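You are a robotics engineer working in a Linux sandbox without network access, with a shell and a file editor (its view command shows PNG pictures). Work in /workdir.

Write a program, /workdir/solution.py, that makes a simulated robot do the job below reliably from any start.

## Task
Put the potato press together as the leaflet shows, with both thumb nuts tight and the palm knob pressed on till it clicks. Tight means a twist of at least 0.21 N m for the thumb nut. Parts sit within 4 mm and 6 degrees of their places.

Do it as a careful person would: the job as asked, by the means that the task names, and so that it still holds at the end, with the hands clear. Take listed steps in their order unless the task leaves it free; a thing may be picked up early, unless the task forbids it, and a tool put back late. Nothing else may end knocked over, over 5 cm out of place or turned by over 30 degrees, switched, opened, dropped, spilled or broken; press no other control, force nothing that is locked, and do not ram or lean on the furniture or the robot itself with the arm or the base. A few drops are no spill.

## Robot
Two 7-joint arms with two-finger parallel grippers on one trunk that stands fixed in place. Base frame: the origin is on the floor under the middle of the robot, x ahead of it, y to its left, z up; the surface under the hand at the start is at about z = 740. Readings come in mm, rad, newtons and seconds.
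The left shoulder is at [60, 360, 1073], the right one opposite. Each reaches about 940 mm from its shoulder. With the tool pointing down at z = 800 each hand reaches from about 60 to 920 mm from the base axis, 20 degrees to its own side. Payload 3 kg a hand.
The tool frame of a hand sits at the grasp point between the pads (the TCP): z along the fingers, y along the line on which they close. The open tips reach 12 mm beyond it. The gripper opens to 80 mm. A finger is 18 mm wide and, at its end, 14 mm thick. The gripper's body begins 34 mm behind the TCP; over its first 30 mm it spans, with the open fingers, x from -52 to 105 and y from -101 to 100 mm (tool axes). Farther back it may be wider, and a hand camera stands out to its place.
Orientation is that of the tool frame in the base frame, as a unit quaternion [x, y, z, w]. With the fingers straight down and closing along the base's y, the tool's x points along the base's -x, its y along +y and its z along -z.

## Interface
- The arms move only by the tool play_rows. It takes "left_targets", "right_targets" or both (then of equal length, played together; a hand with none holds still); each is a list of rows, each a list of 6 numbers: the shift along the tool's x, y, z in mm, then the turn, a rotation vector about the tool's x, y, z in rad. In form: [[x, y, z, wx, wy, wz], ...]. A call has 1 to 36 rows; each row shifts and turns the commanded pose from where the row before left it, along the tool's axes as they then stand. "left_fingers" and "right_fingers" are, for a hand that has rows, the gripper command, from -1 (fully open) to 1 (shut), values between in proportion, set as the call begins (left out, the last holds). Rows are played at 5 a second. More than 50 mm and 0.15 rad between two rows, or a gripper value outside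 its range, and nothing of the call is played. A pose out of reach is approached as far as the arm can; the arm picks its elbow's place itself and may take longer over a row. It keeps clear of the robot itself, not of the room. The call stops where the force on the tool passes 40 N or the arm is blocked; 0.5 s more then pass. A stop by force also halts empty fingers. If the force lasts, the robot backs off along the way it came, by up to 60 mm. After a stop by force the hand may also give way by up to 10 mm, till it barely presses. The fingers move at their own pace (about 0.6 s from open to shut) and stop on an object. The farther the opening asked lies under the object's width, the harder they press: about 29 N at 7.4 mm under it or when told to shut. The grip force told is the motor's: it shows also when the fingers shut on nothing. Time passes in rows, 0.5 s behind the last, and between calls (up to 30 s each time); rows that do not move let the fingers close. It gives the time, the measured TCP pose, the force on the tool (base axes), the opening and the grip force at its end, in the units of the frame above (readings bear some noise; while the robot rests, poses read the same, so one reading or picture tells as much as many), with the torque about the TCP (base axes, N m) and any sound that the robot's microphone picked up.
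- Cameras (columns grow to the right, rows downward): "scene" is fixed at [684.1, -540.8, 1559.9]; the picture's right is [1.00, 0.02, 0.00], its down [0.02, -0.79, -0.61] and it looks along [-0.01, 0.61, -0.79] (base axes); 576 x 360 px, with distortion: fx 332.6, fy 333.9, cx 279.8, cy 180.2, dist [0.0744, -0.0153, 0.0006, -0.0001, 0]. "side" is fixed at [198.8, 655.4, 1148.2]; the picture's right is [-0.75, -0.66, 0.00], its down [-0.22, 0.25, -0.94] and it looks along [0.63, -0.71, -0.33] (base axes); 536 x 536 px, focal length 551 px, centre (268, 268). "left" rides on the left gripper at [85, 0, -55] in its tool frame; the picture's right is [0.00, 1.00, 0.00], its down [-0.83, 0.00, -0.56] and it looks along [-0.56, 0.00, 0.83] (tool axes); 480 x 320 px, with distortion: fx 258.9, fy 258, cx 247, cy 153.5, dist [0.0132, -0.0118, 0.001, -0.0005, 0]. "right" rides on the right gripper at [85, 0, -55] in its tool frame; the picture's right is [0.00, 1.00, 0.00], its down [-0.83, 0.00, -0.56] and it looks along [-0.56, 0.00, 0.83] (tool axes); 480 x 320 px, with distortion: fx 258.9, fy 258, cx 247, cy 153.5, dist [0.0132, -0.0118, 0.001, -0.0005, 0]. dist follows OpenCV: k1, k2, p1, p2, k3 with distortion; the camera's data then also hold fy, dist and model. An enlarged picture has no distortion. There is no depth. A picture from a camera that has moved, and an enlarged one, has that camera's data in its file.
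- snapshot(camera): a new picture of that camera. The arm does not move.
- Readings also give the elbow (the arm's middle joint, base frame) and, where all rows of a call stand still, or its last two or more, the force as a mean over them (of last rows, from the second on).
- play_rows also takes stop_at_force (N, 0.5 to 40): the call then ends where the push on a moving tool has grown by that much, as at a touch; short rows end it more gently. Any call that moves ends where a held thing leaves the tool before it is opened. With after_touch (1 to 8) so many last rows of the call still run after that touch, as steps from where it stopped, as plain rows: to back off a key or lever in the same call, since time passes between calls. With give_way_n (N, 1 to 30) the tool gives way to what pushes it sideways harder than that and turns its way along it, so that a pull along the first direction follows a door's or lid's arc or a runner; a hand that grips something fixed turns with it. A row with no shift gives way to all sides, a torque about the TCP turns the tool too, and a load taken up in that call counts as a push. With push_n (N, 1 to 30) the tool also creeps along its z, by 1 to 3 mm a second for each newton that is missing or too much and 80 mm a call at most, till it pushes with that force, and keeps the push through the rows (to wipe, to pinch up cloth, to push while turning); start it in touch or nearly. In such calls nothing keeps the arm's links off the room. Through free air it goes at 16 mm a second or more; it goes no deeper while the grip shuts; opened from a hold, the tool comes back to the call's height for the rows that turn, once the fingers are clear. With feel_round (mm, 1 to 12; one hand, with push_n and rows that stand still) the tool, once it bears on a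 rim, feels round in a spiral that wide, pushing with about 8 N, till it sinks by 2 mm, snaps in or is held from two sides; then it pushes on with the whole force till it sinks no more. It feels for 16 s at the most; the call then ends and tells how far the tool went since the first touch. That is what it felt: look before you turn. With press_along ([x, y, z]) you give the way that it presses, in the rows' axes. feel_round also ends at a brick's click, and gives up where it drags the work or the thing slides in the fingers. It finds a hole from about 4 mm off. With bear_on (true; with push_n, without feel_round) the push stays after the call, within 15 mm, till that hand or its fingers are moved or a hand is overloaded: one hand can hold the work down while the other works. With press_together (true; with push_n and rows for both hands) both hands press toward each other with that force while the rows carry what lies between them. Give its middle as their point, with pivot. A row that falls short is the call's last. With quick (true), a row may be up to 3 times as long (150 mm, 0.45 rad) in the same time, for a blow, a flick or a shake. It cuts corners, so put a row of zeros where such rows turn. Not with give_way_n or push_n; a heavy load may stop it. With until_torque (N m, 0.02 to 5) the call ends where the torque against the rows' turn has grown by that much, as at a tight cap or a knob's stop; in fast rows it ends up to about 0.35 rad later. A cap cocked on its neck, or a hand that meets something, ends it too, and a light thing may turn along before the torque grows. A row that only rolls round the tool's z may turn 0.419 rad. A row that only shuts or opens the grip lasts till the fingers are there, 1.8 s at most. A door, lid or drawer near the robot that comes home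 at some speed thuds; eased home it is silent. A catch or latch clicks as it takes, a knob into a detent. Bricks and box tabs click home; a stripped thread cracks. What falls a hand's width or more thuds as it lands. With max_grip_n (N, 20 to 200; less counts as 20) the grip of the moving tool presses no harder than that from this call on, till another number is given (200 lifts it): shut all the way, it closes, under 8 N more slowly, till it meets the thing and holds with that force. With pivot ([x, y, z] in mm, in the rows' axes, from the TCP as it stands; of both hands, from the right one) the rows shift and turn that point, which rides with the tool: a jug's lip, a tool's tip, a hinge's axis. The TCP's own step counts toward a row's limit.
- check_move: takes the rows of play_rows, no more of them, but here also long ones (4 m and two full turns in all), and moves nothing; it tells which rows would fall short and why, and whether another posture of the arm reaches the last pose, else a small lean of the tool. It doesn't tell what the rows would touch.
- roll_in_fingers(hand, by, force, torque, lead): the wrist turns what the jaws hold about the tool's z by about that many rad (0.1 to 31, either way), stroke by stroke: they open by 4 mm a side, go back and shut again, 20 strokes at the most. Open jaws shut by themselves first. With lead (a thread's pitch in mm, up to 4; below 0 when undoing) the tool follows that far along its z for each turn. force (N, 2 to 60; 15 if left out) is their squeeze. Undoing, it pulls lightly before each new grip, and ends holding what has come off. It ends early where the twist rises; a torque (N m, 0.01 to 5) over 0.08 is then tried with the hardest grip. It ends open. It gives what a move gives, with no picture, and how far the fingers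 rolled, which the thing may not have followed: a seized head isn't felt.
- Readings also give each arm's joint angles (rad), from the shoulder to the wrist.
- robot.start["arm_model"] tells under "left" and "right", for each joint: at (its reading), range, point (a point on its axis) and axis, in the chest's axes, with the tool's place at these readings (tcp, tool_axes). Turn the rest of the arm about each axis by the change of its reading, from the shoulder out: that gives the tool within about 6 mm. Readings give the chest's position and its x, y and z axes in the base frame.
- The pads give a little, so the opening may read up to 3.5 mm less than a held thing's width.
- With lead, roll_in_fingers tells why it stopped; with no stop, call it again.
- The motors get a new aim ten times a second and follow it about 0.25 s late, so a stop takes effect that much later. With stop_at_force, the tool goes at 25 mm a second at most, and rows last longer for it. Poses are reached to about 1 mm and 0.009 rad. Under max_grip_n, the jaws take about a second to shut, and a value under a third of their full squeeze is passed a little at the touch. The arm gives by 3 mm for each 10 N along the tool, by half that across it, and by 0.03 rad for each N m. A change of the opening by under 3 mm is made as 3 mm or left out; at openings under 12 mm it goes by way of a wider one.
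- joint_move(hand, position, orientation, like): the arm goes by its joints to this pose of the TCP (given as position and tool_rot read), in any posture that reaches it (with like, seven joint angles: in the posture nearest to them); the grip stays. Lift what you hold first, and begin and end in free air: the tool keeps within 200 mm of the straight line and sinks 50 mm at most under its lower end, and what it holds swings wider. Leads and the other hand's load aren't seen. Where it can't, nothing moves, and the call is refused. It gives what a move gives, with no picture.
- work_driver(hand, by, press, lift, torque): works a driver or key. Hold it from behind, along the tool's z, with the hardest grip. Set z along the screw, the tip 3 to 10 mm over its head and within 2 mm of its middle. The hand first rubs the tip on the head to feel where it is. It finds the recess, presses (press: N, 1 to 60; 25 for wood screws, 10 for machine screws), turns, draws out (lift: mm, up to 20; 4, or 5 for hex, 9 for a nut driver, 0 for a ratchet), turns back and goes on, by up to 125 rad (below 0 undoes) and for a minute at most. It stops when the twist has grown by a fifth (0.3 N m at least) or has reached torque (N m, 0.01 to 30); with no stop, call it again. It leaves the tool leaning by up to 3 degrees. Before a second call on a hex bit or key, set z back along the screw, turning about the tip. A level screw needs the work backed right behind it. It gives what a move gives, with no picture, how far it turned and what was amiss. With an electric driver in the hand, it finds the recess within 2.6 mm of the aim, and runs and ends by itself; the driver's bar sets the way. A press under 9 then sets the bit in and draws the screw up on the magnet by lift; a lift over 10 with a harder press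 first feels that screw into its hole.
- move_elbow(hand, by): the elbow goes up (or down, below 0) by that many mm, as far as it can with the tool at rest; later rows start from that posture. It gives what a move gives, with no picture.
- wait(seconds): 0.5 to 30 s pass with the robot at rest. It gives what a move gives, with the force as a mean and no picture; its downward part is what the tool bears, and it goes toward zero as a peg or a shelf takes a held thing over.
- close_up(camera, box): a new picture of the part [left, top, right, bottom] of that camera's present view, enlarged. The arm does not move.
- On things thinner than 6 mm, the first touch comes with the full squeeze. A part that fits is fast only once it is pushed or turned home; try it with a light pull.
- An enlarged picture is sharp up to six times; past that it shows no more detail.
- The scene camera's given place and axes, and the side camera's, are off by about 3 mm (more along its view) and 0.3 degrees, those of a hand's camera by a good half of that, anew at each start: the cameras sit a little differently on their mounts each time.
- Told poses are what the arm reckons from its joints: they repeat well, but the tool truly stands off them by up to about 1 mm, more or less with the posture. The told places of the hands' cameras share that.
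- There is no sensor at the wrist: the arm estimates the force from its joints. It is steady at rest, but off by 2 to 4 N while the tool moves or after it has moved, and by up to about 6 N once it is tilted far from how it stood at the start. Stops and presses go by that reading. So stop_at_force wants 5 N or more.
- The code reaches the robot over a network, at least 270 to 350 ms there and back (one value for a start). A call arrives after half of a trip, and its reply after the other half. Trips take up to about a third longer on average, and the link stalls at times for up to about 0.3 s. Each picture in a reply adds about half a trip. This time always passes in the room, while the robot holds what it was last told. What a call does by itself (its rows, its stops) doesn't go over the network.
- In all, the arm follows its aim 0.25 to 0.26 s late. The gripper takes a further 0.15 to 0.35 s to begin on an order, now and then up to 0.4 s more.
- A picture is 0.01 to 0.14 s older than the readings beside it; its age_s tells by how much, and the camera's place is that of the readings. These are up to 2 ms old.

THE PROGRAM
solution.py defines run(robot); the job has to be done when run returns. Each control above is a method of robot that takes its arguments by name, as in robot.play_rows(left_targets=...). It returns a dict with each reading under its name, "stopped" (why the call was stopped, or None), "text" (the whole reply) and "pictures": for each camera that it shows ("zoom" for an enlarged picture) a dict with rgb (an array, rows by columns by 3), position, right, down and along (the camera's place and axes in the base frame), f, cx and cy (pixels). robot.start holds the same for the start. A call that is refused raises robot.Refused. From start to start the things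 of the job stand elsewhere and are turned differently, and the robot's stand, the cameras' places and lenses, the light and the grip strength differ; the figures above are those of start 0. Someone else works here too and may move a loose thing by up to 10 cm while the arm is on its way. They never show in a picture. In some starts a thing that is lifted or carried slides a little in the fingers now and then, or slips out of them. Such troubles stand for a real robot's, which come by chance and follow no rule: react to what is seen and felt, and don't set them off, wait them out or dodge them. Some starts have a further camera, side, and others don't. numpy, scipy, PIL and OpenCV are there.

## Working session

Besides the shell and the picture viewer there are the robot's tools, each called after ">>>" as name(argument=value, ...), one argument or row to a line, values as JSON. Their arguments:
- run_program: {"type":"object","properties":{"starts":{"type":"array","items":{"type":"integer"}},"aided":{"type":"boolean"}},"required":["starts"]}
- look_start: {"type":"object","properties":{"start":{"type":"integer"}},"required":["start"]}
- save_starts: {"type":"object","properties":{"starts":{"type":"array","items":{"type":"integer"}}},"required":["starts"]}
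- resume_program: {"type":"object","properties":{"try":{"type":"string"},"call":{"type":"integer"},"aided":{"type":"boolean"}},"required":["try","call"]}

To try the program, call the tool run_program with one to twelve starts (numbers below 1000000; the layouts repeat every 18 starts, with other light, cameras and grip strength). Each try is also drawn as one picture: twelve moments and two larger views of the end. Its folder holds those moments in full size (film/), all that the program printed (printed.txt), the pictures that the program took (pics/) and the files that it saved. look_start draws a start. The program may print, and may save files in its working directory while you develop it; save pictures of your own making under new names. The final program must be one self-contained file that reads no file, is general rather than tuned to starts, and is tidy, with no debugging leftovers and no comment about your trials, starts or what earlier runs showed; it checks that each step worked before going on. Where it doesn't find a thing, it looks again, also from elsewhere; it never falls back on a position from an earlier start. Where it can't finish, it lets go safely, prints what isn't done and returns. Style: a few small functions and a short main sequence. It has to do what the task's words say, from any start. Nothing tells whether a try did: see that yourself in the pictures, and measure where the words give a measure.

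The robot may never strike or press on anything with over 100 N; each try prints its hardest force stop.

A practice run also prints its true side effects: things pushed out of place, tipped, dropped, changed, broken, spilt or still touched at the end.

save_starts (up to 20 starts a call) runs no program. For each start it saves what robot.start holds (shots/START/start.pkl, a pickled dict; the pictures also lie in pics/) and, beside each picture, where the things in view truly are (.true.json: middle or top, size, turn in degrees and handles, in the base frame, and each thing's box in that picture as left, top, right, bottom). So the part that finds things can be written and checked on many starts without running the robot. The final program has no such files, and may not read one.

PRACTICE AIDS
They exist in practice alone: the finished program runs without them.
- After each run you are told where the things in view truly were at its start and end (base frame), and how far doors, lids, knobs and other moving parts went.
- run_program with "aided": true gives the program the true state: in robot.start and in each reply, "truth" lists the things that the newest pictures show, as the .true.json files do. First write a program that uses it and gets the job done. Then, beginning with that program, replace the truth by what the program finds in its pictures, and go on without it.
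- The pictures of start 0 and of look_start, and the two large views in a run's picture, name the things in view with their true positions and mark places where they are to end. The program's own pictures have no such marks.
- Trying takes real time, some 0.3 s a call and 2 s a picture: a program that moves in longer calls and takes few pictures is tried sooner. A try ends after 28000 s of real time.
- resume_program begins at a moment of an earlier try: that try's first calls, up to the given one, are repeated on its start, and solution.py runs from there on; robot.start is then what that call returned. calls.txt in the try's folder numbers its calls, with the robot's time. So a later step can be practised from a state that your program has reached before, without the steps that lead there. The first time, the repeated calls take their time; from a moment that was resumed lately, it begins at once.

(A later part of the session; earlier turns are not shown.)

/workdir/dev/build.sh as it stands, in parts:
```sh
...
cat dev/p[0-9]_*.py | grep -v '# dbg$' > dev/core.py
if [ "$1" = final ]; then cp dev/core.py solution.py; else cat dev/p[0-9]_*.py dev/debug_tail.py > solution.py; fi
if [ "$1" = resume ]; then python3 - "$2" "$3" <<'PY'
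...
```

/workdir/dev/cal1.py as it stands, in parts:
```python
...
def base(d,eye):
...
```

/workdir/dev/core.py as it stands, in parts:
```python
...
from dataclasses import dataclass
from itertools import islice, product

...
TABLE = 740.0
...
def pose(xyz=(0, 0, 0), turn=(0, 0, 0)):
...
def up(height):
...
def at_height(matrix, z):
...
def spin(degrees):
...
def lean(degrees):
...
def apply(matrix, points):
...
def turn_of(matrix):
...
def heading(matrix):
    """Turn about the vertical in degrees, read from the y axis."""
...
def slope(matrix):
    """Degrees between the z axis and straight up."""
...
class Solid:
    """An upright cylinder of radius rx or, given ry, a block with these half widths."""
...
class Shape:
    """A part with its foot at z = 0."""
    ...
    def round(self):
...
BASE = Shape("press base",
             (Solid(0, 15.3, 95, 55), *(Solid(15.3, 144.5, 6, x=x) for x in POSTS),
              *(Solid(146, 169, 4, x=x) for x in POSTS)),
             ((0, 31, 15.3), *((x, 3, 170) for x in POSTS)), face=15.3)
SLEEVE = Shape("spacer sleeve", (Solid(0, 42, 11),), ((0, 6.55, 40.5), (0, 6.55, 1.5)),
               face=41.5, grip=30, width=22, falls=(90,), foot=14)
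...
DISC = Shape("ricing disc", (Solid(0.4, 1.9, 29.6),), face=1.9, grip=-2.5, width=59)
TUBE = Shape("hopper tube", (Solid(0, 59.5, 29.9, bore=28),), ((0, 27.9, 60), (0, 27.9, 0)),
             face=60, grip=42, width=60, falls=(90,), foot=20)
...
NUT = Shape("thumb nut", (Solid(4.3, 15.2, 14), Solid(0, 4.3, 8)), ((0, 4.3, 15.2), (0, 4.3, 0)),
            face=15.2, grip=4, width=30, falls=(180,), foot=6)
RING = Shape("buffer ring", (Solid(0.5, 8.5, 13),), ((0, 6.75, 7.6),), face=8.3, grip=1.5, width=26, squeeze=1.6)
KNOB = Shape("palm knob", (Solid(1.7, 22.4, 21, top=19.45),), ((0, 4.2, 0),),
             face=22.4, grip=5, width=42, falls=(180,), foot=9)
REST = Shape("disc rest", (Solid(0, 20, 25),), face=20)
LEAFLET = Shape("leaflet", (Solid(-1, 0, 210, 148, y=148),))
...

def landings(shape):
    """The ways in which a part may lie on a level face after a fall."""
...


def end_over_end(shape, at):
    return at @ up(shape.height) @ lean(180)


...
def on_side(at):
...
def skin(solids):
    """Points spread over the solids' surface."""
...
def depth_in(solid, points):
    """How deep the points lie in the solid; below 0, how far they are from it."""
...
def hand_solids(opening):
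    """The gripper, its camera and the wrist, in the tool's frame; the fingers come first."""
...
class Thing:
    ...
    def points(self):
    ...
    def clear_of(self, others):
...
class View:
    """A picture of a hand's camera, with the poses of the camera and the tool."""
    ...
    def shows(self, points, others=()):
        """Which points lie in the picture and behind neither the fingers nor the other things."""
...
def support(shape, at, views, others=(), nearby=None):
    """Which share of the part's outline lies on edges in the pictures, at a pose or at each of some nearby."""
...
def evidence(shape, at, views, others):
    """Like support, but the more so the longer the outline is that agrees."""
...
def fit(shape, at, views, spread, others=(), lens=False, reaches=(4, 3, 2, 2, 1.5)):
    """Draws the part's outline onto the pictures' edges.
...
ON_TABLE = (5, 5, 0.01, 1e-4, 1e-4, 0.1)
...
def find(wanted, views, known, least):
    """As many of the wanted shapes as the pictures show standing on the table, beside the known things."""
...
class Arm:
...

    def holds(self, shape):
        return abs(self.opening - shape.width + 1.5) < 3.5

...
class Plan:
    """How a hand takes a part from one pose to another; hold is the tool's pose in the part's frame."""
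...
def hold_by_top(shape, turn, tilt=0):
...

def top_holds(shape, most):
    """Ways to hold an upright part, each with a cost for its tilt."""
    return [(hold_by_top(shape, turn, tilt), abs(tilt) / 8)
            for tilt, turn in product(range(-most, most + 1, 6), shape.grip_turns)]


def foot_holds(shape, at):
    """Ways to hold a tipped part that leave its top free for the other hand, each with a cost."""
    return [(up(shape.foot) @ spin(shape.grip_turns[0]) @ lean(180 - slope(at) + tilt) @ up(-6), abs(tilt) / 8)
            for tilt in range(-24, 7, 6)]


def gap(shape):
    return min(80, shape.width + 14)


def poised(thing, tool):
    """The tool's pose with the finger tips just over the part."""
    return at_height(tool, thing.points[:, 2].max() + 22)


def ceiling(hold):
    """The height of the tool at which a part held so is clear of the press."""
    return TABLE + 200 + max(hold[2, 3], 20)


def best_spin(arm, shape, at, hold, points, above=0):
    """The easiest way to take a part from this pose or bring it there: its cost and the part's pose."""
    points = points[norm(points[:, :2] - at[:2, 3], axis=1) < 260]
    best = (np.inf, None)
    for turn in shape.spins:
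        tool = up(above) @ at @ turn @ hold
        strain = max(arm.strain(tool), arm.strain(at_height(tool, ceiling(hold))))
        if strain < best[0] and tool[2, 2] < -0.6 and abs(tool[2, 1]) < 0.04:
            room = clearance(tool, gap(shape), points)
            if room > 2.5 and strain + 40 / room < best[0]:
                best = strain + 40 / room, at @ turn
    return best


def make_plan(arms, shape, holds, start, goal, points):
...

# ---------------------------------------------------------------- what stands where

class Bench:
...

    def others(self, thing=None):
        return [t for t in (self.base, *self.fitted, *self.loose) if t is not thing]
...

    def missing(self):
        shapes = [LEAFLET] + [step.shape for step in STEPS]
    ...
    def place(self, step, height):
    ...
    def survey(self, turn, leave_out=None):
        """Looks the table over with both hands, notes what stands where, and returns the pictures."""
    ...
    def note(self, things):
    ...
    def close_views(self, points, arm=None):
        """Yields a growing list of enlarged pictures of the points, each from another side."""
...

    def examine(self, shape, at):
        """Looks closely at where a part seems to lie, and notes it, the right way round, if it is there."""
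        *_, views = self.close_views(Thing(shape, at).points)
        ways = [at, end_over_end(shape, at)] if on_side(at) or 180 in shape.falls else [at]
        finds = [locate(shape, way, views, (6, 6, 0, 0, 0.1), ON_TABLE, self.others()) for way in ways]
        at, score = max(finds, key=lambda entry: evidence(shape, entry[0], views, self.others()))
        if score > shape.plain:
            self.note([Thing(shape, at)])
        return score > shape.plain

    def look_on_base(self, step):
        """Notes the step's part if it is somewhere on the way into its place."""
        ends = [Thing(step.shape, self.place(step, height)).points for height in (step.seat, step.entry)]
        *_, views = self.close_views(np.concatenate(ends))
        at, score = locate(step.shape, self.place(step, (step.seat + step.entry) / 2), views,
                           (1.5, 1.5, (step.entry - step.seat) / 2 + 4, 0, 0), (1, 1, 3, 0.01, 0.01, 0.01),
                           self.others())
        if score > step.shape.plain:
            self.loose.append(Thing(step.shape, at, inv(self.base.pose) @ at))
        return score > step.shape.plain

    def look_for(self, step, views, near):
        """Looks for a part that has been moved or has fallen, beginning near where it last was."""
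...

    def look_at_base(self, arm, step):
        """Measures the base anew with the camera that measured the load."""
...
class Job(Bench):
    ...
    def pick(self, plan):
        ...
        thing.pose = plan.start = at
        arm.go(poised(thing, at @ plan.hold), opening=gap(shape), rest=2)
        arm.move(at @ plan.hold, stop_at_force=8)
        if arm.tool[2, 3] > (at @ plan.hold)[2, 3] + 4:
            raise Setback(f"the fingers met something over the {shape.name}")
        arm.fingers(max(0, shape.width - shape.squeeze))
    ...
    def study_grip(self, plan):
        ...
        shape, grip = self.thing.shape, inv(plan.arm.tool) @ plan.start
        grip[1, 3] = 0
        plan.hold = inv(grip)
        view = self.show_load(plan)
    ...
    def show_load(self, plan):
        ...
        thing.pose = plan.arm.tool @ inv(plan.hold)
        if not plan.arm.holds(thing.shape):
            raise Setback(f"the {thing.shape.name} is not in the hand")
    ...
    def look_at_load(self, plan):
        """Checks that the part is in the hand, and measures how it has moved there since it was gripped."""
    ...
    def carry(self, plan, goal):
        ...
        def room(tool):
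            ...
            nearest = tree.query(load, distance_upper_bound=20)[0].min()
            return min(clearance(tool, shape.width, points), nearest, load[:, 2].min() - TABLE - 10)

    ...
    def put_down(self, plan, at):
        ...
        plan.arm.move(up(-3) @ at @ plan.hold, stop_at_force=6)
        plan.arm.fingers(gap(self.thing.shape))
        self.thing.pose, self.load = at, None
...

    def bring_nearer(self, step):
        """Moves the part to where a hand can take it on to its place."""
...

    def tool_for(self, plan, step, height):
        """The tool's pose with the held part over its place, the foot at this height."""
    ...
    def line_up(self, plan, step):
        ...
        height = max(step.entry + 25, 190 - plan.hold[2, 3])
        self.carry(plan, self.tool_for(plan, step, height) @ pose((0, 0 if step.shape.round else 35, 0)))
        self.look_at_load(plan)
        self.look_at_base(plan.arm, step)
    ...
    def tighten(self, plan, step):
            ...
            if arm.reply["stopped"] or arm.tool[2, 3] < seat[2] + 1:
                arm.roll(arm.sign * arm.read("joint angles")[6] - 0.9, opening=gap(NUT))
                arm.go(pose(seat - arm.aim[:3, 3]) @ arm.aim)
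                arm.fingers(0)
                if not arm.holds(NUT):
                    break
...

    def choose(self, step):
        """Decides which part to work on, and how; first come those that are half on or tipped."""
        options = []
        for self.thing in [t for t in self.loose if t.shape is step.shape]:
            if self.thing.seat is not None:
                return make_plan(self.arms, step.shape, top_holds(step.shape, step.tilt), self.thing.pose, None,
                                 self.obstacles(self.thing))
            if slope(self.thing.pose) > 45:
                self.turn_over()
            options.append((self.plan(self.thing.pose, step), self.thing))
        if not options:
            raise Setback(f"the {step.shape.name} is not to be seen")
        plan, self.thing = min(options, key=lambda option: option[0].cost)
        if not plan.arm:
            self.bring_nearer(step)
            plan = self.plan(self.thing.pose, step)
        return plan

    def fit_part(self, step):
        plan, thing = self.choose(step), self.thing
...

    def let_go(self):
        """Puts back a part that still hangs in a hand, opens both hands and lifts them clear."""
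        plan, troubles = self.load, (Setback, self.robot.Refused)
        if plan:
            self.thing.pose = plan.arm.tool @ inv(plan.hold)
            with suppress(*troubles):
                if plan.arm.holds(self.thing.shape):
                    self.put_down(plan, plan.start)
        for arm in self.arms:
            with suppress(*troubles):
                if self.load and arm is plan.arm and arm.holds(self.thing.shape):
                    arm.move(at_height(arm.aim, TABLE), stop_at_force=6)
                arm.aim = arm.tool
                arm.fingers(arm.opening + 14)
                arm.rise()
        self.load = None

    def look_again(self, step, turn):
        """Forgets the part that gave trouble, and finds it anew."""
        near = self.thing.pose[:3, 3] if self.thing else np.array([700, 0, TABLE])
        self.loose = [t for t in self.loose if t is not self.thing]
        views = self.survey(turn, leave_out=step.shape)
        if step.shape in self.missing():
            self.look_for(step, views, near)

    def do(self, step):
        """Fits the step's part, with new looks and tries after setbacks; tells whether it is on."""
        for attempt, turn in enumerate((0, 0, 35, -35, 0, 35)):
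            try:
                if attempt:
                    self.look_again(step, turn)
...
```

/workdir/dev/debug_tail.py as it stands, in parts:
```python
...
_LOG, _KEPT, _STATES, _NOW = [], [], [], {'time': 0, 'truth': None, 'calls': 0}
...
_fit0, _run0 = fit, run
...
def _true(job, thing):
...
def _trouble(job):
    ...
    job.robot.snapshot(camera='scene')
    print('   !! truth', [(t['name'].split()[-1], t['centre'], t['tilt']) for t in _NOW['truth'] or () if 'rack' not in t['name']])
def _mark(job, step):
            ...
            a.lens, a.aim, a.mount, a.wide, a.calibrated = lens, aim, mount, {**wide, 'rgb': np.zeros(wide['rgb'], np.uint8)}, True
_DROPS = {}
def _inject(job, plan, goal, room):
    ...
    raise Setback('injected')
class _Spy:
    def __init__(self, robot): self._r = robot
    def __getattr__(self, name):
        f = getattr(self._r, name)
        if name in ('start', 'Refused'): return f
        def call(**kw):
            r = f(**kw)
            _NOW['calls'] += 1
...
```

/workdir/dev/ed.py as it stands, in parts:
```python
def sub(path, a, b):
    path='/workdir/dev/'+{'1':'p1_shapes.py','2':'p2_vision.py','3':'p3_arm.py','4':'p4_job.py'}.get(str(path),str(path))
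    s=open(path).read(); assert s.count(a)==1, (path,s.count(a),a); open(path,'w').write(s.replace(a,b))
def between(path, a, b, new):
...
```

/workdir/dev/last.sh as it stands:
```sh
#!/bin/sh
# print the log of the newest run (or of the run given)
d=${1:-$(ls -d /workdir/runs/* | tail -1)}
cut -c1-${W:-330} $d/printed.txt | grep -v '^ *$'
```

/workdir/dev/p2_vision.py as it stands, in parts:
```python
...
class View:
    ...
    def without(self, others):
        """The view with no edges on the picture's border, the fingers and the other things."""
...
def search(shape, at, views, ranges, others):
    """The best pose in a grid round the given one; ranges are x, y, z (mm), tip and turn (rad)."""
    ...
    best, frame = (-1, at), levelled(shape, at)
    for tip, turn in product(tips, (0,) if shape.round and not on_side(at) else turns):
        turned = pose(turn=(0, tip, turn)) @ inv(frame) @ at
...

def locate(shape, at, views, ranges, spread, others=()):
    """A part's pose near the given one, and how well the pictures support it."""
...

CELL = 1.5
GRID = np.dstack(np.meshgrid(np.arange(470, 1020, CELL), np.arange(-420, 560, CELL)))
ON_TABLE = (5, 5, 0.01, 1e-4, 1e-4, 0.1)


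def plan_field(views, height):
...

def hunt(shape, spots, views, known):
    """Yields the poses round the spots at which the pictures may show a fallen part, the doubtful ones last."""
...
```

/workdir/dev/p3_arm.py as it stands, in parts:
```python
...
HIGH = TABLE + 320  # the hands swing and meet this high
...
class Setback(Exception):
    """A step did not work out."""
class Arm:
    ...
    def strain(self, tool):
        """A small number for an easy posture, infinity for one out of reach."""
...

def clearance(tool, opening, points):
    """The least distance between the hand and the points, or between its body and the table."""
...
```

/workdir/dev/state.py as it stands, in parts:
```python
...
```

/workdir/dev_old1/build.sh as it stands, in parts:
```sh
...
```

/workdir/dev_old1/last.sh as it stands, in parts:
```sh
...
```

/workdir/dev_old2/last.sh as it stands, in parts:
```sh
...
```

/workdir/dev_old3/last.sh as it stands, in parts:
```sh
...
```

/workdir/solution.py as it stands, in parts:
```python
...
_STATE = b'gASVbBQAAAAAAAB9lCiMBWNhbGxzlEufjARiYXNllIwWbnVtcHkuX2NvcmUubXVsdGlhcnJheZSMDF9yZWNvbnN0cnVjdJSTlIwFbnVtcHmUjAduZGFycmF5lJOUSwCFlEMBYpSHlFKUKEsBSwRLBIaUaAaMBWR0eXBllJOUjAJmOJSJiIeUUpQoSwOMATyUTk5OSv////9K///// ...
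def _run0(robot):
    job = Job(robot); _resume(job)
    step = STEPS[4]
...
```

>>> resume_program(
  try="019_start38",
  call=159,
  aided=true,
)

```text
start 38: the program ran to its end; ended at 408 s after 0 calls; force stops 0; side effects: none; picture: runs/020_start38/film.png
truly, at the start (base frame, mm): press base middle [764.0, -66.0, 825.0], turned -93.0 degrees; mash cup middle [704.0, 145.0, 759.0], turned -137.0 degrees; spacer sleeve middle [555.0, 169.0, 761.0], turned 85.0 degrees; spacer sleeve middle [590.0, 337.0, 761.0], turned -8.0 degrees; hopper cradle middle [643.0, -5.0, 746.0], turned -84.0 degrees; ricing disc middle [636.0, 274.0, 761.0], turned -89.0 degrees; hopper tube middle [775.0, 275.0, 770.0], turned -105.0 degrees; press plunger middle [865.0, 259.0, 797.0], turned -65.0 degrees; bridge bar middle [555.0, -97.0, 746.0], turned -92.0 degrees; buffer ring middle [633.0, -225.0, 744.0], turned 39.0 degrees; thumb nut middle [620.0, -318.0, 747.0], turned -5.0 degrees; thumb nut middle [702.0, -214.0, 747.0], turned -65.0 degrees; palm knob middle [733.0, -304.0, 752.0], turned 96.0 degrees; disc rest middle [636.0, 274.0, 750.0], turned -89.0 degrees; rack rod middle [695.0, 413.0, 762.0], turned 0.0 degrees; rack rod middle [695.0, 446.0, 762.0], turned 0.0 degrees
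truly, at the end (base frame, mm): press base middle [764.0, -66.0, 825.0], turned -93.0 degrees; mash cup middle [765.0, -67.0, 769.0], turned -130.0 degrees; spacer sleeve middle [761.0, -136.0, 777.0], turned 54.0 degrees; spacer sleeve middle [768.0, 4.0, 777.0], turned -27.0 degrees; hopper cradle middle [765.0, -66.0, 804.0], turned 87.0 degrees; ricing disc middle [636.0, 274.0, 761.0], turned -89.0 degrees; hopper tube middle [775.0, 275.0, 770.0], turned -105.0 degrees; press plunger middle [865.0, 259.0, 797.0], turned -65.0 degrees; bridge bar middle [555.0, -97.0, 746.0], turned -92.0 degrees; buffer ring middle [633.0, -225.0, 744.0], turned 39.0 degrees; thumb nut middle [620.0, -318.0, 747.0], turned -5.0 degrees; thumb nut middle [702.0, -214.0, 747.0], turned -65.0 degrees; palm knob middle [733.0, -304.0, 752.0], turned 96.0 degrees; press leaflet middle [936.0, -20.0, 873.0], turned -90.0 degrees; rack rod middle [695.0, 413.0, 762.0], turned 0.0 degrees; rack rod middle [695.0, 446.0, 762.0], turned 0.0 degrees
```

```bash
cd /workdir && dev/last.sh
```

```text
Traceback (most recent call last):
  File "solution.py", line 1328, in run
    _run0(_Spy(robot))
    ~~~~~^^^^^^^^^^^^^
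  File "solution.py", line 1337, in _run0
    job = Job(robot); _resume(job)
  File "solution.py", line 974, in __init__
    super().__init__(robot)
    ~~~~~~~~~~~~~~~~^^^^^^^
  File "solution.py", line 822, in __init__
    self.arms = [Arm(robot, "right"), Arm(robot, "left")]
                 ~~~^^^^^^^^^^^^^^^^
  File "solution.py", line 543, in __init__
    self.wide = robot.start["pictures"][side]
                ~~~~~~~~~~~~~~~~~~~~~~~^^^^^^
KeyError: 'right'
```

```bash
cd /workdir && python3 - <<'E'
p='dev/debug_tail.py'; s=open(p).read()
s=s.replace("""    def __init__(self, robot): self._r = robot
""","""    def __init__(self, robot):
        self._r = robot
        if globals().get('_STATE'):
            arms = _pickle.loads(_b64.b64decode(_STATE))['arms']
            self.start = {**robot.start, 'pictures': {'right': arms[0][3], 'left': arms[1][3]}}
""")
open(p,'w').write(s)
t=open('solution.py').read(); open('dev/probe_disc.py','w').write(t[t.index('def _run0(robot):\n    job = Job(robot); _resume'):])
E
dev/build.sh resume 019_start38 4 && cat dev/probe_disc.py >> solution.py
```

```text
resume at call 159
```

>>> resume_program(
  try="019_start38",
  call=159,
  aided=true,
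)

```text
start 38: the program ran to its end; ended at 623 s after 101 calls; force stops 1, the hardest at 40 N; side effects: none; picture: runs/021_start38/film.png
truly, at the start (base frame, mm): press base middle [764.0, -66.0, 825.0], turned -93.0 degrees; mash cup middle [704.0, 145.0, 759.0], turned -137.0 degrees; spacer sleeve middle [555.0, 169.0, 761.0], turned 85.0 degrees; spacer sleeve middle [590.0, 337.0, 761.0], turned -8.0 degrees; hopper cradle middle [643.0, -5.0, 746.0], turned -84.0 degrees; ricing disc middle [636.0, 274.0, 761.0], turned -89.0 degrees; hopper tube middle [775.0, 275.0, 770.0], turned -105.0 degrees; press plunger middle [865.0, 259.0, 797.0], turned -65.0 degrees; bridge bar middle [555.0, -97.0, 746.0], turned -92.0 degrees; buffer ring middle [633.0, -225.0, 744.0], turned 39.0 degrees; thumb nut middle [620.0, -318.0, 747.0], turned -5.0 degrees; thumb nut middle [702.0, -214.0, 747.0], turned -65.0 degrees; palm knob middle [733.0, -304.0, 752.0], turned 96.0 degrees; disc rest middle [636.0, 274.0, 750.0], turned -89.0 degrees; rack rod middle [695.0, 413.0, 762.0], turned 0.0 degrees; rack rod middle [695.0, 446.0, 762.0], turned 0.0 degrees
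truly, at the end (base frame, mm): press base middle [764.0, -66.0, 825.0], turned -93.0 degrees; mash cup middle [765.0, -67.0, 769.0], turned -130.0 degrees; spacer sleeve middle [761.0, -136.0, 777.0], turned 54.0 degrees; spacer sleeve middle [768.0, 4.0, 777.0], turned -27.0 degrees; hopper cradle middle [765.0, -66.0, 804.0], turned 87.0 degrees; ricing disc middle [543.0, 84.0, 741.0], turned -113.0 degrees; hopper tube middle [775.0, 275.0, 770.0], turned -105.0 degrees; press plunger middle [865.0, 259.0, 797.0], turned -65.0 degrees; bridge bar middle [555.0, -97.0, 746.0], turned -92.0 degrees; buffer ring middle [633.0, -225.0, 744.0], turned 39.0 degrees; thumb nut middle [620.0, -318.0, 747.0], turned -5.0 degrees; thumb nut middle [702.0, -214.0, 747.0], turned -65.0 degrees; palm knob middle [733.0, -304.0, 752.0], turned 96.0 degrees; disc rest middle [636.0, 274.0, 750.0], turned -89.0 degrees; rack rod middle [695.0, 413.0, 762.0], turned 0.0 degrees; press leaflet middle [936.0, -20.0, 873.0], turned -90.0 degrees
```

```bash
cd /workdir && dev/last.sh
```

```text
   pick left [635.6 274.  769.5] -30.0 tilt 0.0 cost 4.8
   seen [ 0.43 -0.85  0.  ] 0.66 [ 0.1  0.6  0.   2.1 -0.   0.5 -0.4]
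   grip 57.6 42.2 [ 1.09 -0.35  0.11] 0.7 bias [ 2.  0. -1.] [ 0.1  0.  -0. ]
   examine [([540.0, 81.0, 740.0], 0, 0.84, 1316)] #3 true [-0.0, 1.0] z 0 tilt 0
examine True
touch down [540.7  81.6 752.3] [0.9, -0.1, 0.0] stopped in row 2 (left hand): the force on the tool changed by as much as was asked; the commanded pose now lies on the row's line, as far along as the tool got
 at [540.7  81.6 752.3] [0.9, -0.1, 0.0]
 shut 57.6 41.7 [540.6  81.6 752.3] None
 lifted 57.6 None
 truth #3 true [1.0, -0.0] z 25 tilt 0
   examine [([541.0, 82.0, 740.0], 0, 0.84, 1318)] #4 true [0.0, 0.0] z 0 tilt 0
examine True
plus1 down [540.8  82.  752.4] [-0.1, 1.0, -1.0] stopped in row 2 (left hand): the force on the tool changed by as much as was asked; the commanded pose now lies on the row's line, as far along as the tool got
 at [540.8  81.8 753.3] [-0.5, 0.3, -2.4]
 shut 57.4 42.0 [540.8  81.8 753. ] None
 lifted 57.4 None
 truth #4 true [0.0, 1.0] z 25 tilt 0
   examine [([540.0, 83.0, 740.0], 0, 0.85, 1349)] #5 true [1.0, 0.0] z 0 tilt 0
examine True
press10 down [540.4  82.1 752.2] [-0.1, -0.6, -1.6] stopped in row 2 (left hand): the force on the tool changed by as much as was asked; the commanded pose now lies on the row's line, as far along as the tool got
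 at [541.7  82.7 752.1] [-2.1, 0.8, 10.2]
 shut 57.4 41.6 [541.6  82.2 752.2] None
   SHORT [541.6  82.2 777.2] [ 0.7 -0.2  4.5] [0.001 0.002 0.   ]
 lifted 57.4 None
 truth #5 true [1.0, 0.0] z 21 tilt 0
   examine [([541.0, 83.0, 740.0], 0, 0.84, 1310)] #6 true [0.0, -0.0] z 0 tilt 0
examine True
tilt down [541.4  82.2 753.7] [0.3, -0.1, 1.7] stopped in row 2 (left hand): the force on the tool changed by as much as was asked; the commanded pose now lies on the row's line, as far along as the tool got
 at [541.4  82.2 753.7] [0.3, -0.1, 1.7]
 shut 57.3 42.3 [541.4  82.2 753.6] None
 lifted 57.3 None
 truth #6 true [0.0, -0.0] z 25 tilt 0
   examine [([541.0, 83.0, 740.0], 0, 0.85, 1362)] #7 true [-0.0, -0.0] z 0 tilt 0
examine True
press20 down [541.5  83.1 752.2] [0.6, -0.7, -0.2] stopped in row 2 (left hand): the force on the tool passed its limit at 40 N (the readings are from after the stop); the commanded pose is now the measured one
 at [541.9  83.4 752.2] [-4.3, 4.8, 17.9]
 shut 57.4 41.9 [542.8  82.5 752.1] None
   SHORT [542.8  82.5 777.1] [ 1.2 -0.3  8.7] [-0.  0. -0.]
 lifted 57.4 None
 truth #7 true [-0.0, 1.0] z 16 tilt 0
```

```bash
cd /workdir/dev && python3 - <<'E'
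from show import *
K=pickle.load(open('/workdir/runs/019_start45/kept.pkl','rb'))
V=[View(*v) for k in K[3:] for v in k[2]]
at=pose((673,253.5,740))
V=[v for v in V if v.shows(at[None,:3,3])[0] and norm(v.camera[:2,3]-at[:2,3])<300]
res=[]
for r1,h1,r2 in product((23,24,25,26),(4,6,8,10,12),(16,17,18,19,20,21)):
    S=Shape('r',(Solid(0,h1,r1),Solid(h1,20,r2)))
    a=fit(S,at,V[:6],ON_TABLE,reaches=(2,1.5))[0]
    res.append((round(float(support(S,a,V)),3),r1,h1,r2,a[:2,3].round(1)))
for r in sorted(res,key=lambda r:-r[0])[:5]: print(r)
E
```

```text
(0.692, 25, 8, 18, array([673.2, 253.8]))
(0.691, 24, 8, 18, array([673.2, 254. ]))
(0.688, 25, 10, 18, array([673.1, 253.7]))
(0.683, 25, 8, 17, array([673.3, 253.7]))
(0.682, 25, 6, 17, array([673.8, 253.9]))
```

```bash
cd /workdir && rm -rf dev_old4 && mkdir dev_old4 && cp dev/p[0-9]_*.py dev_old4/ && cd dev && cat ed.py && python3 - <<'E'
from ed import *
# ---- shapes
sub(1,'REST = Shape("disc rest", (Solid(0, 20, 25),), face=20)','REST = Shape("disc rest", (Solid(0, 8, 25), Solid(8, 20, 18)), face=20)')
sub(1,'squeeze=1.6','squeeze=2.2')
between(1,'def landings(shape):','def end_over_end','''def lying(shape, tilt):
    """The part tilted by so many degrees, with its lowest point at z = 0."""
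    return up(-apply(lean(tilt), skin(shape.solids))[:, 2].min()) @ lean(tilt) if tilt else up(0)


def landing(shape, at):
    """The way of resting on a level face that is most like this pose."""
    return lying(shape, min((0, *shape.falls), key=lambda tilt: abs(tilt - slope(at))))


def settled(shape, at):
    """The nearest pose in which the part rests flat on the table, or on its rest."""
    rest, axis = landing(shape, at), np.cross((0, 0, 1), at[:3, 2])
    turned = pose(turn=axis / (norm(axis) + 1e-9) * np.radians(slope(rest) - slope(at))) @ pose(turn=turn_of(at))
    return pose((*at[:2, 3], TABLE + rest[2, 3] + REST.face * (shape is DISC and at[2, 3] > TABLE + 15))) @ turned


def propped(shape, at):
    """Whether the part leans or lies on something else."""
    flat = settled(shape, at)
    return abs(slope(at) - slope(flat)) > 5 or abs(at[2, 3] - flat[2, 3]) > 3


''')
# ---- vision
sub(2,'''    for tip, turn in product(tips, (0,) if shape.round and not on_side(at) else turns):''',
'''    for tip, turn in product(tips, (0,) if shape.round and abs(at[2, 2]) > 0.99 else turns):''')
between(2,'def locate(','CELL = 1.5','''def locate(shape, at, views, ranges, spread, others=(), **options):
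    """A part's pose near the given one, and how well the pictures support it."""
    at = fit(shape, search(shape, at, views, ranges, others), views, spread, others, **options)[0]
    return at, support(shape, at, views, others)


def measure_load(shape, expected, view):
    """The pose of a part in the fingers, where it can slide down and swing between the pads."""
    aside, swing = (0.02, 1e-3) if shape is RING else (1, 0.02)    # a squashed ring would seem to be farther off
    spread = aside, aside, 2, swing, swing, 1e-4 if shape.round else 0.03
    return locate(shape, expected, [view], (aside, aside, 5, 4 * swing, 0), spread)


''')
sub(2,'ON_TABLE = (5, 5, 0.01, 1e-4, 1e-4, 0.1)\n','ON_TABLE = (5, 5, 0.01, 1e-4, 1e-4, 0.1)\nPROPPED = (5, 5, 5, 0.15, 0.15, 0.1)\n')
s=open('p2_vision.py').read()
s=s[:s.index('def hunt(')]+'''def hunt(shape, spots, tilts, views, known):
    """Yields the poses round the spots at which the pictures may show a fallen part, the doubtful ones last."""
    bare, doubtful = [view.without(known) for view in views], []
    for spot, rest in product(spots, [lying(shape, tilt) for tilt in tilts]):
        near = [view for view in bare if view.shows(spot[None, :3, 3])[0]]
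        if near:
            at = spot @ pose(-apply(rest, (0, 0, shape.grip)) * (1, 1, 0)) @ rest
            at = search(shape, at, near, (40, 40, 0, 0, np.pi), ())
            at, score = locate(shape, at, views, (4, 4, 0, 0, 0.1), PROPPED, known)
            thing = Thing(shape, at)
            open_to_view = any(view.shows(thing.points.mean(0)[None], known)[0] for view in near)
            if score > shape.plain - 0.15 and open_to_view and thing.clear_of(known):
                if score > shape.plain - 0.05: print('      hunt', at[:3, 3].round(), slope(at).round(), score.round(2))  # dbg
                if score > shape.plain + 0.05:
                    yield at
                else:
                    doubtful.append((score, at))
    yield from (at for _, at in sorted(doubtful, key=lambda entry: -entry[0]))
'''
open('p2_vision.py','w').write(s)
sub(3,'''    def holds(self, shape):
        return abs(self.opening - shape.width + 1.5) < 3.5''','''    def holds(self, width):
        return abs(self.opening - width + 1.5) < 3.5''')
E
```

```text
def sub(path, a, b):
    path='/workdir/dev/'+{'1':'p1_shapes.py','2':'p2_vision.py','3':'p3_arm.py','4':'p4_job.py'}.get(str(path),str(path))
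    s=open(path).read(); assert s.count(a)==1, (path,s.count(a),a); open(path,'w').write(s.replace(a,b))
def between(path, a, b, new):
    path='/workdir/dev/'+{'1':'p1_shapes.py','2':'p2_vision.py','3':'p3_arm.py','4':'p4_job.py'}.get(str(path),str(path))
    s=open(path).read(); i=s.index(a); j=s.index(b,i) if b else len(s); open(path,'w').write(s[:i]+new+s[j:])
```

```bash
cd /workdir/dev && python3 - <<'E'
from ed import *
between(4,'def top_holds(','# ---------------------------------------------------------------- what stands where','''def top_holds(shape, most):
    """Ways to hold an upright part, with the hand leaning by so many degrees at most."""
    return [hold_by_top(shape, turn, tilt) for tilt, turn in product(range(-most, most + 1, 6), shape.grip_turns)]


def foot_holds(shape, at, tilts=range(-24, 7, 6)):
    """Ways to hold a tipped part that leave its top free for the other hand."""
    foot, palm = up(shape.foot) @ spin(shape.grip_turns[0]), hand_solids(80)[6]
    holds = [foot @ lean(180 - slope(landing(shape, at)) + tilt) @ up(-6) for tilt in tilts]
    return [hold for hold in holds if depth_in(palm, apply(inv(hold), skin(shape.solids))).max() < -2]


def any_holds(shape, at):
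    """Ways to hold a part, however it lies, only to move it."""
    if slope(at) < 45:
        return top_holds(shape, 48)
    by_ends = pose((0, 0, shape.height / 2), (np.pi / 2, 0, 0)) @ up(-6)
    return foot_holds(shape, at, range(-48, 49, 12)) + [by_ends] * int(on_side(at) and shape.height < 66)


def span(shape, hold):
    """How wide the part is between the pads."""
    return shape.height if abs(hold[2, 1]) > 0.9 else shape.width


def gap(shape, hold):
    return min(80, span(shape, hold) + 14)


def poised(thing, tool):
    """The tool's pose with the finger tips just over the part."""
    return at_height(tool, thing.points[:, 2].max() + 22)


def ceiling(hold):
    """The height of the tool at which a part held so is clear of the press."""
    return TABLE + 200 + max(hold[2, 3], 20)


def best_spin(arm, shape, at, hold, points, above=0):
    """The easiest way to take a part from this pose or bring it there: its cost and the part's pose."""
    points, opening = points[norm(points[:, :2] - at[:2, 3], axis=1) < 260], gap(shape, hold)
    best = (np.inf, None)
    for turn in shape.spins:
        tool = up(above) @ at @ turn @ hold
        if slope(tool) > 127 and abs(tool[2, 1]) < 0.2 and tip_height(tool, opening) > -4:
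            cost = max(arm.strain(tool), arm.strain(at_height(tool, ceiling(hold)))) + (180 - slope(tool)) / 16
            room = clearance(tool, opening, points) if cost < best[0] else 0
            if room > 2.5 and cost + 40 / room < best[0]:
                best = cost + 40 / room, at @ turn
    return best


def make_plan(arms, shape, holds, start, goal, points):
    """The cheapest plan; without a goal, the part goes back to where it came from."""
    plans = [Plan(np.inf)]
    for arm, hold in product(arms, holds):
        there, first = best_spin(arm, shape, start, hold, points)
        if there < np.inf:
            here, last = (0, first) if goal is None else best_spin(arm, shape, goal, hold, points, 4)
            plans.append(Plan(there + here, arm, hold, first, last))
    return min(plans, key=lambda plan: plan.cost)


def free_spots(shape, rest, points):
    """Places on the table between the arms for a part that rests so, the roomiest first."""
    tree, spots = cKDTree(points[:, :2]), []
    for x, y in product(range(540, 701, 20), range(-200, 241, 20)):
        spot = pose((x, y, TABLE)) @ spin(0 if on_side(rest) else 90) @ rest
        room = tree.query(apply(spot, skin(shape.solids))[:, :2])[0].min()
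        if room > 12:
            spots.append((min(room, 60) - abs(y) / 8, spot))
    return [spot for _, spot in sorted(spots, key=lambda s: -s[0])[:25]]


def with_shadow(points):
    """The points, and more in the room beneath them."""
    above = points[points[:, 2] > TABLE + 45] - (0, 0, TABLE)
    return np.concatenate([points, *(above * (1, 1, share) + (0, 0, TABLE) for share in (0.25, 0.5, 0.75))])


''')
between(4,'    def others(self, thing=None):','    def missing(','''    def others(self, *things):
        return [t for t in (self.base, *self.fitted, *self.loose) if t not in things]

    def obstacles(self, *things):
        return with_shadow(np.concatenate([t.points for t in self.others(*things)]))

''')
between(4,'    def examine(','    def look_on_base(','''    def examine(self, shape, at):
        """Looks closely at where a part seems to lie, and notes it, the right way round, if it is there."""
        *_, views = self.close_views(Thing(shape, at).points)
        ways, others = [at, end_over_end(shape, at)] if on_side(at) or 180 in shape.falls else [at], self.others()
        finds = [locate(shape, way, views, (6, 6, 0, 0, 0.1), PROPPED, others, reaches=(10, 7, 4, 3, 2, 1.5))[0]
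                 for way in ways]
        print('   examine', [(a[:3, 3].round().tolist(), round(slope(a)), round(float(support(shape, a, views, others)), 2), round(evidence(shape, a, views, others))) for a in finds], _true(self, Thing(shape, at)))  # dbg
        at = max(finds, key=lambda at: evidence(shape, at, views, others))
        if not propped(shape, at):
            at = fit(shape, settled(shape, at), views, ON_TABLE, others)[0]
        found = support(shape, at, views, others) > shape.plain
        if found:
            self.note([Thing(shape, at)])
        return found

''')
between(4,'    def look_for(','    def look_at_base(','''    def look_for(self, shape, views, near):
        """Looks for a part that has been moved or has fallen, beginning near where it last was."""
        spots = [pose((x, y, TABLE)) for x, y in product(range(520, 961, 80), range(-400, 401, 80))]
        spots += [self.base.pose @ pose((x, y, BASE.face)) for x, y in product((-60, 0, 60), (-25, 25))]
        spots.sort(key=lambda spot: norm(spot[:2, 3] - near[:2]))
        leaning = [tilt for tilt in (18, 40, 65, 115, 140, 162) if tilt < max((0, *shape.falls)) + 45]
        places = chain((t.pose for t in find([shape], views, self.others(), shape.plain - 0.1)),
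                       islice(hunt(shape, spots, (0, *shape.falls), views, self.others()), 4),
                       islice(hunt(shape, spots[:30], leaning, views, self.others()), 4))
        any(self.examine(shape, at) for at in places)

''')
sub(1,'from itertools import islice, product','from itertools import chain, islice, product')
sub(4,'''        arm.go(poised(thing, at @ plan.hold), opening=gap(shape), rest=2)
        arm.move(at @ plan.hold, stop_at_force=8)
        if arm.tool[2, 3] > (at @ plan.hold)[2, 3] + 4:
''','''        tool, opening = at @ plan.hold, gap(shape, plan.hold)
        arm.go(poised(thing, tool), opening=opening, rest=2)
        arm.move(up(max(0, -0.5 - tip_height(tool, opening))) @ tool, stop_at_force=8)
        if arm.tool[2, 3] > tool[2, 3] + 5:
''')
sub(4,'        grip[1, 3] = 0\n','        grip[1, 3] -= apply(grip, (0, 0, shape.height / 2))[1]\n')
sub(4,'if not plan.arm.holds(thing.shape):','if not plan.arm.holds(span(thing.shape, plan.hold)):')
sub(4,'clearance(tool, shape.width, points)','clearance(tool, arm.opening, points)')
sub(4,'plan.arm.fingers(gap(self.thing.shape))','plan.arm.fingers(gap(self.thing.shape, plan.hold))')
between(4,'    def bring_nearer(','    def tool_for(','''    def shift(self, suits, *keep_out):
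        """Moves the part, resting as it does, to a free spot that suits."""
        thing, shape, points = self.thing, self.thing.shape, self.obstacles(self.thing)
        spots = free_spots(shape, landing(shape, thing.pose), np.concatenate([points, *keep_out]))
        plans = (make_plan(self.arms, shape, any_holds(shape, thing.pose), thing.pose, spot, points)
                 for spot in spots if suits(spot))
        plan = next((plan for plan in plans if plan.arm), Plan(np.inf))
        self.pick(plan)
        self.put_down(plan, plan.goal)

    def bring_out(self, suits):
        """Shifts the part, and before it those other parts that are in the hand's way."""
        thing, holds = self.thing, any_holds(self.thing.shape, self.thing.pose)
        movable = sorted((t for t in self.loose if t is not thing and t.shape not in (LEAFLET, REST, DISC)),
                         key=lambda t: norm(t.pose[:2, 3] - thing.pose[:2, 3]))
        for count in range(len(movable) + 1):
            plan = make_plan(self.arms, thing.shape, holds, thing.pose, None, self.obstacles(thing, *movable[:count]))
            if plan.arm:
                tool = plan.start @ plan.hold
                for self.thing in movable[:count]:
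                    if clearance(tool, gap(thing.shape, plan.hold), with_shadow(self.thing.points)) < 4:
                        print('   aside', self.thing.shape.name)  # dbg
                        self.shift(lambda _: True, apply(tool, skin(hand_solids(80))))
                break
        self.thing = thing
        self.shift(suits)

    def foot_plan(self, at):
        shape = self.thing.shape
        starts = [at, end_over_end(shape, at)] if shape in (SLEEVE, TUBE) else [at]
        return min((make_plan(self.arms, shape, foot_holds(shape, at), start, None, self.obstacles(self.thing))
                    for start in starts), key=lambda plan: plan.cost)

    def hand_over(self, plan):
        """Passes the part from the hand at its foot to the other one; returns that hand's plan."""
        shape, giver, taker = self.thing.shape, plan.arm, self.arms[plan.arm.sign < 0]
        hold = hold_by_top(shape, shape.grip_turns[0] + (180 if on_side(plan.start) else 10 + 90 * giver.sign))
        self.load = plan
        giver.go(at_height(giver.aim, ceiling(plan.hold)))
        meeting = pose((580, 0, HIGH)) @ spin(-90 * giver.sign) @ lean(90) @ spin(-shape.grip_turns[0])
        giver.swing(meeting @ plan.hold)
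        self.look_at_load(plan)
        tool = self.thing.pose @ hold
        taker.swing(tool @ up(shape.grip - shape.height - 40))
        taker.move(tool @ up(shape.grip - shape.height - 10), opening=gap(shape, hold), rest=2)
        if taker.move(tool, stop_at_force=8):
            taker.fingers(0)
        print('   taken', taker.opening, taker.read('wrist_force'), giver.read('wrist_force'), _true(self, self.thing))  # dbg
        if taker.holds(shape.width):
            self.load = Plan(0, taker, hold)
        empty = taker if self.load is plan else giver
        empty.fingers(gap(shape, hold))
        empty.go(empty.aim @ up(-70))
        empty.park()
        if empty is taker:
            raise Setback(f"the {taker.side} hand did not get the {shape.name}")
        return self.load

    def turn_over(self):
        """Rights the tipped part: one hand lifts it by its foot, the other takes its top and stands it up."""
        thing, shape = self.thing, self.thing.shape
        if not self.foot_plan(thing.pose).arm:
            self.bring_out(lambda at: self.foot_plan(at).arm)
        plan, points = self.foot_plan(thing.pose), self.obstacles(thing)
        self.pick(plan)
        plan = self.hand_over(plan)
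        places = (best_spin(plan.arm, shape, spot, plan.hold, points)[1] for spot in free_spots(shape, up(0), points))
        plan.start = next((at for at in places if at is not None), None)
        if plan.start is None:
            raise Setback(f"there is no room for the {shape.name}")
        self.put_down(plan, plan.start)
        self.loose.remove(thing)
        if not self.examine(shape, thing.pose) or slope(self.loose[-1].pose) > 45:
            raise Setback(f"the {shape.name} did not stay upright")
        self.thing = self.loose[-1]

''')
sub(4,'''        self.carry(plan, self.tool_for(plan, step, height) @ pose((0, 0 if step.shape.round else 35, 0)))
''','''        beside = [self.tool_for(plan, step, height) @ pose((0, 0 if step.shape.round else y, 0)) for y in (-35, 35)]
        self.carry(plan, min(beside, key=lambda tool: norm(tool[:3, 3] - plan.arm.shoulder)))
''')
sub(4,'opening=gap(NUT))','opening=gap(NUT, plan.hold))')
sub(4,'arm.holds(NUT)','arm.holds(NUT.width)')
between(4,'    def choose(','    def fit_part(','''    def choose(self, step):
        """Decides which part to work on, and how; first come those that are half on or tipped."""
        options = []
        for self.thing in [t for t in self.loose if t.shape is step.shape]:
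            if self.thing.seat is not None:
                return make_plan(self.arms, step.shape, top_holds(step.shape, step.tilt), self.thing.pose, None,
                                 self.obstacles(self.thing))
            if slope(self.thing.pose) > 45:
                self.turn_over()
            options.append((self.plan(self.thing.pose, step), self.thing))
        if not options:
            raise Setback(f"the {step.shape.name} is not to be seen")
        plan, self.thing = min(options, key=lambda option: option[0].cost)
        if not plan.arm or propped(step.shape, self.thing.pose):
            self.bring_out(lambda at: self.plan(at, step).arm)
            plan = self.plan(self.thing.pose, step)
        return plan

''')
between(4,'    def let_go(','    def do(','''    def let_go(self):
        """Puts back a part that still hangs in a hand, opens both hands and lifts them clear."""
        plan, troubles = self.load, (Setback, self.robot.Refused)
        held = plan and plan.arm.holds(span(self.thing.shape, plan.hold))
        if plan:
            self.thing.pose = plan.arm.tool @ inv(plan.hold)
        if held and plan.start is not None:
            with suppress(*troubles):
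                self.put_down(plan, plan.start)
        for arm in self.arms:
            with suppress(*troubles):
                if held and self.load and arm is plan.arm:
                    arm.move(at_height(arm.aim, TABLE), stop_at_force=6)
                arm.aim = arm.tool
                arm.fingers(arm.opening + 14)
                arm.rise()
        self.load = None

    def look_again(self, step, turn):
        """Forgets the part that gave trouble, and finds it anew, along with any that it has knocked."""
        lost = self.thing or Thing(step.shape, pose((700, 0, TABLE)))
        self.loose = [t for t in self.loose if t is not lost]
        views = self.survey(turn, leave_out=lost.shape)
        if lost.shape is step.shape and norm((lost.pose - self.place(step, 0))[:2, 3]) < 50:
            self.look_on_base(step)
        for shape in self.missing():
            if shape is not LEAFLET:
                self.look_for(shape, views, lost.pose[:3, 3])

''')
sub(4,'''            self.loose.append(Thing(step.shape, at, inv(self.base.pose) @ at))
        return score > step.shape.plain
''','''            self.loose.append(Thing(step.shape, at, inv(self.base.pose) @ at))
''')
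s=open('p3_arm.py').read()
s=s.replace('''def clearance(tool''','''def tip_height(tool, opening):
    """How far the lowest corner of the finger tips is over the table."""
    return tool[2, 3] + 12 * tool[2, 2] - np.abs(tool[2, :2]) @ (9, opening / 2 + 14) - TABLE


def clearance(tool''')
open('p3_arm.py','w').write(s)
s=open('debug_tail.py').read()
i=s.index('_DROPS = {}'); j=s.index('class _Spy')
s=s[:i]+'''_DROPS, _RNG = {}, []
def _inject(job, plan, goal, room):
    """Development only: lets the part fall part-way along a carry."""
    name = job.thing.shape.name
    if not _RNG: _RNG.append(np.random.default_rng(int(abs(sum(job.robot.start['left_position'])) * 10) + _DROPS.get('seed', 0)))
    key = ('done', len(job.fitted))
    if key in _NOW or slope(plan.arm.aim) < 120 or plan.arm.aim[2, 3] > TABLE + 130: return
    _NOW[key] = True
    if _RNG[0].random() < _DROPS.get(name.split()[-1], _DROPS.get('all', 0)):
        _NOW['drop'] = int(_RNG[0].integers(*_DROPS.get('rows', (2, 11))))
_follow0 = Arm.follow
def _follow(self, way, rest=1, **o):
    k = _NOW.pop('drop', None)
    if k is None: return _follow0(self, way, rest, **o)
    k = max(1, min(k, len(way) - 3))
    tilt = _RNG[0].uniform(-7, 7, 2)
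    skew = pose(turn=np.radians((*tilt, 0)) * 0.7)
    if not _follow0(self, way[:k], 0) or not _follow0(self, [way[k - 1] @ skew], 0): return False
    print('   INJECTED drop at row', k, self.tool[:3, 3].round())
    _follow0(self, [w @ skew for w in way[k:k + 3]], 1, opening=min(80, self.opening + 10))
    self.reply['stopped'] = 'injected'
    return False
Arm.follow = _follow
'''+s[j:]
s=s.replace("""    print('   !! truth', [(t['name'].split()[-1], t['centre'], t['tilt']) for t in _NOW['truth'] or () if 'rack' not in t['name']])""",
"""    known = job.others(job.thing)
    print('   !! truth', [(t['name'].split()[-1], t['centre'], t['tilt']) for t in _NOW['truth'] or () if t['name'] in _SH and 'leaflet' not in t['name'] and
          (t['tilt'] > 3 or not any(k.shape.name == t['name'] and norm(k.pose[:2, 3] - t['centre'][:2]) < 5 for k in known))])""")
open('debug_tail.py','w').write(s)
E
./build.sh && cat > t46.py <<'E'
from state import *
import time
job=job_at('019_start46',1); F=load('019_start46')
job.loose=[t for t in job.loose if t.shape is not SLEEVE]
job.thing=th=Thing(SLEEVE,F[13]['at']); job.loose.append(th)
def pick(plan):
    if not plan.arm: raise Setback
    t=plan.start@plan.hold; print('pick',job.thing.shape.name,plan.arm.side,t[:3,3].round(),heading(t).round(),slope(t).round(),span(job.thing.shape,plan.hold),round(plan.cost,1))
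def put(plan,at):
    t=at@plan.hold; print('put',t[:3,3].round(),heading(t).round(),slope(t).round()); job.thing.pose=at
job.pick,job.put_down=pick,put
t0=time.time()
job.bring_out(lambda at: job.foot_plan(at).arm); pick(job.foot_plan(th.pose)); print(time.time()-t0)
# disc
job=job_at('019_start45',4); K=pickle.load(open('/workdir/runs/019_start45/kept.pkl','rb'))
job.loose=[t for t in job.loose if t.shape is not DISC]
job.examine=lambda s,at: print('examine',at[:3,3].round(),slope(at).round(),round(time.time()-t0))
t0=time.time(); job.look_for(DISC,[View(*v) for v in K[3][2]],np.array([679,220,831.]))
E
python3 t46.py
```

```text
pick spacer sleeve left [798. 231. 757.] 11.0 170.0 22 12.1
put [654.  59. 757.] 0.0 170.0
pick spacer sleeve left [653.  59. 757.] 0.0 168.0 22 3.4
1.912158489227295
examine [590. 226. 760.] 0.0 2
examine [663. 206. 745.] 8.0 2
examine [663. 206. 745.] 8.0 2
examine [663. 206. 745.] 8.0 16
examine [663. 206. 745.] 9.0 19
examine [749.  54. 774.] 46.0 71
examine [663. 205. 754.] 40.0 71
```

```bash
cd /workdir && dev/build.sh && echo "_DROPS.update(all=0.35)" >> solution.py && cat > dev/sum.sh <<'E'
#!/bin/sh
# short account of each try of a batch: sum.sh 022
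for d in /workdir/runs/$1_*; do echo "== $(basename $d)"; grep -v '^ *$' $d/printed.txt | awk -v w=${W:-170} '
/^[a-z]+ [a-z]+ -?[0-9]+ time/ {step=$2 " " $3; next}
/INJECTED|^the |^no |^there|Traceback|Error|!! truth|aside|taken|Not fitted|is put together|crack|SHORT|on base/ { if (step!="") {print " [" step "]"; step=""}; sub(/^ +/,""); sub(/the (left|right) arm was stopped: /,""); if ($0!="injected") print "    " substr($0,1,w) }'; done
E
chmod +x dev/sum.sh
```

```text
(no output)
```

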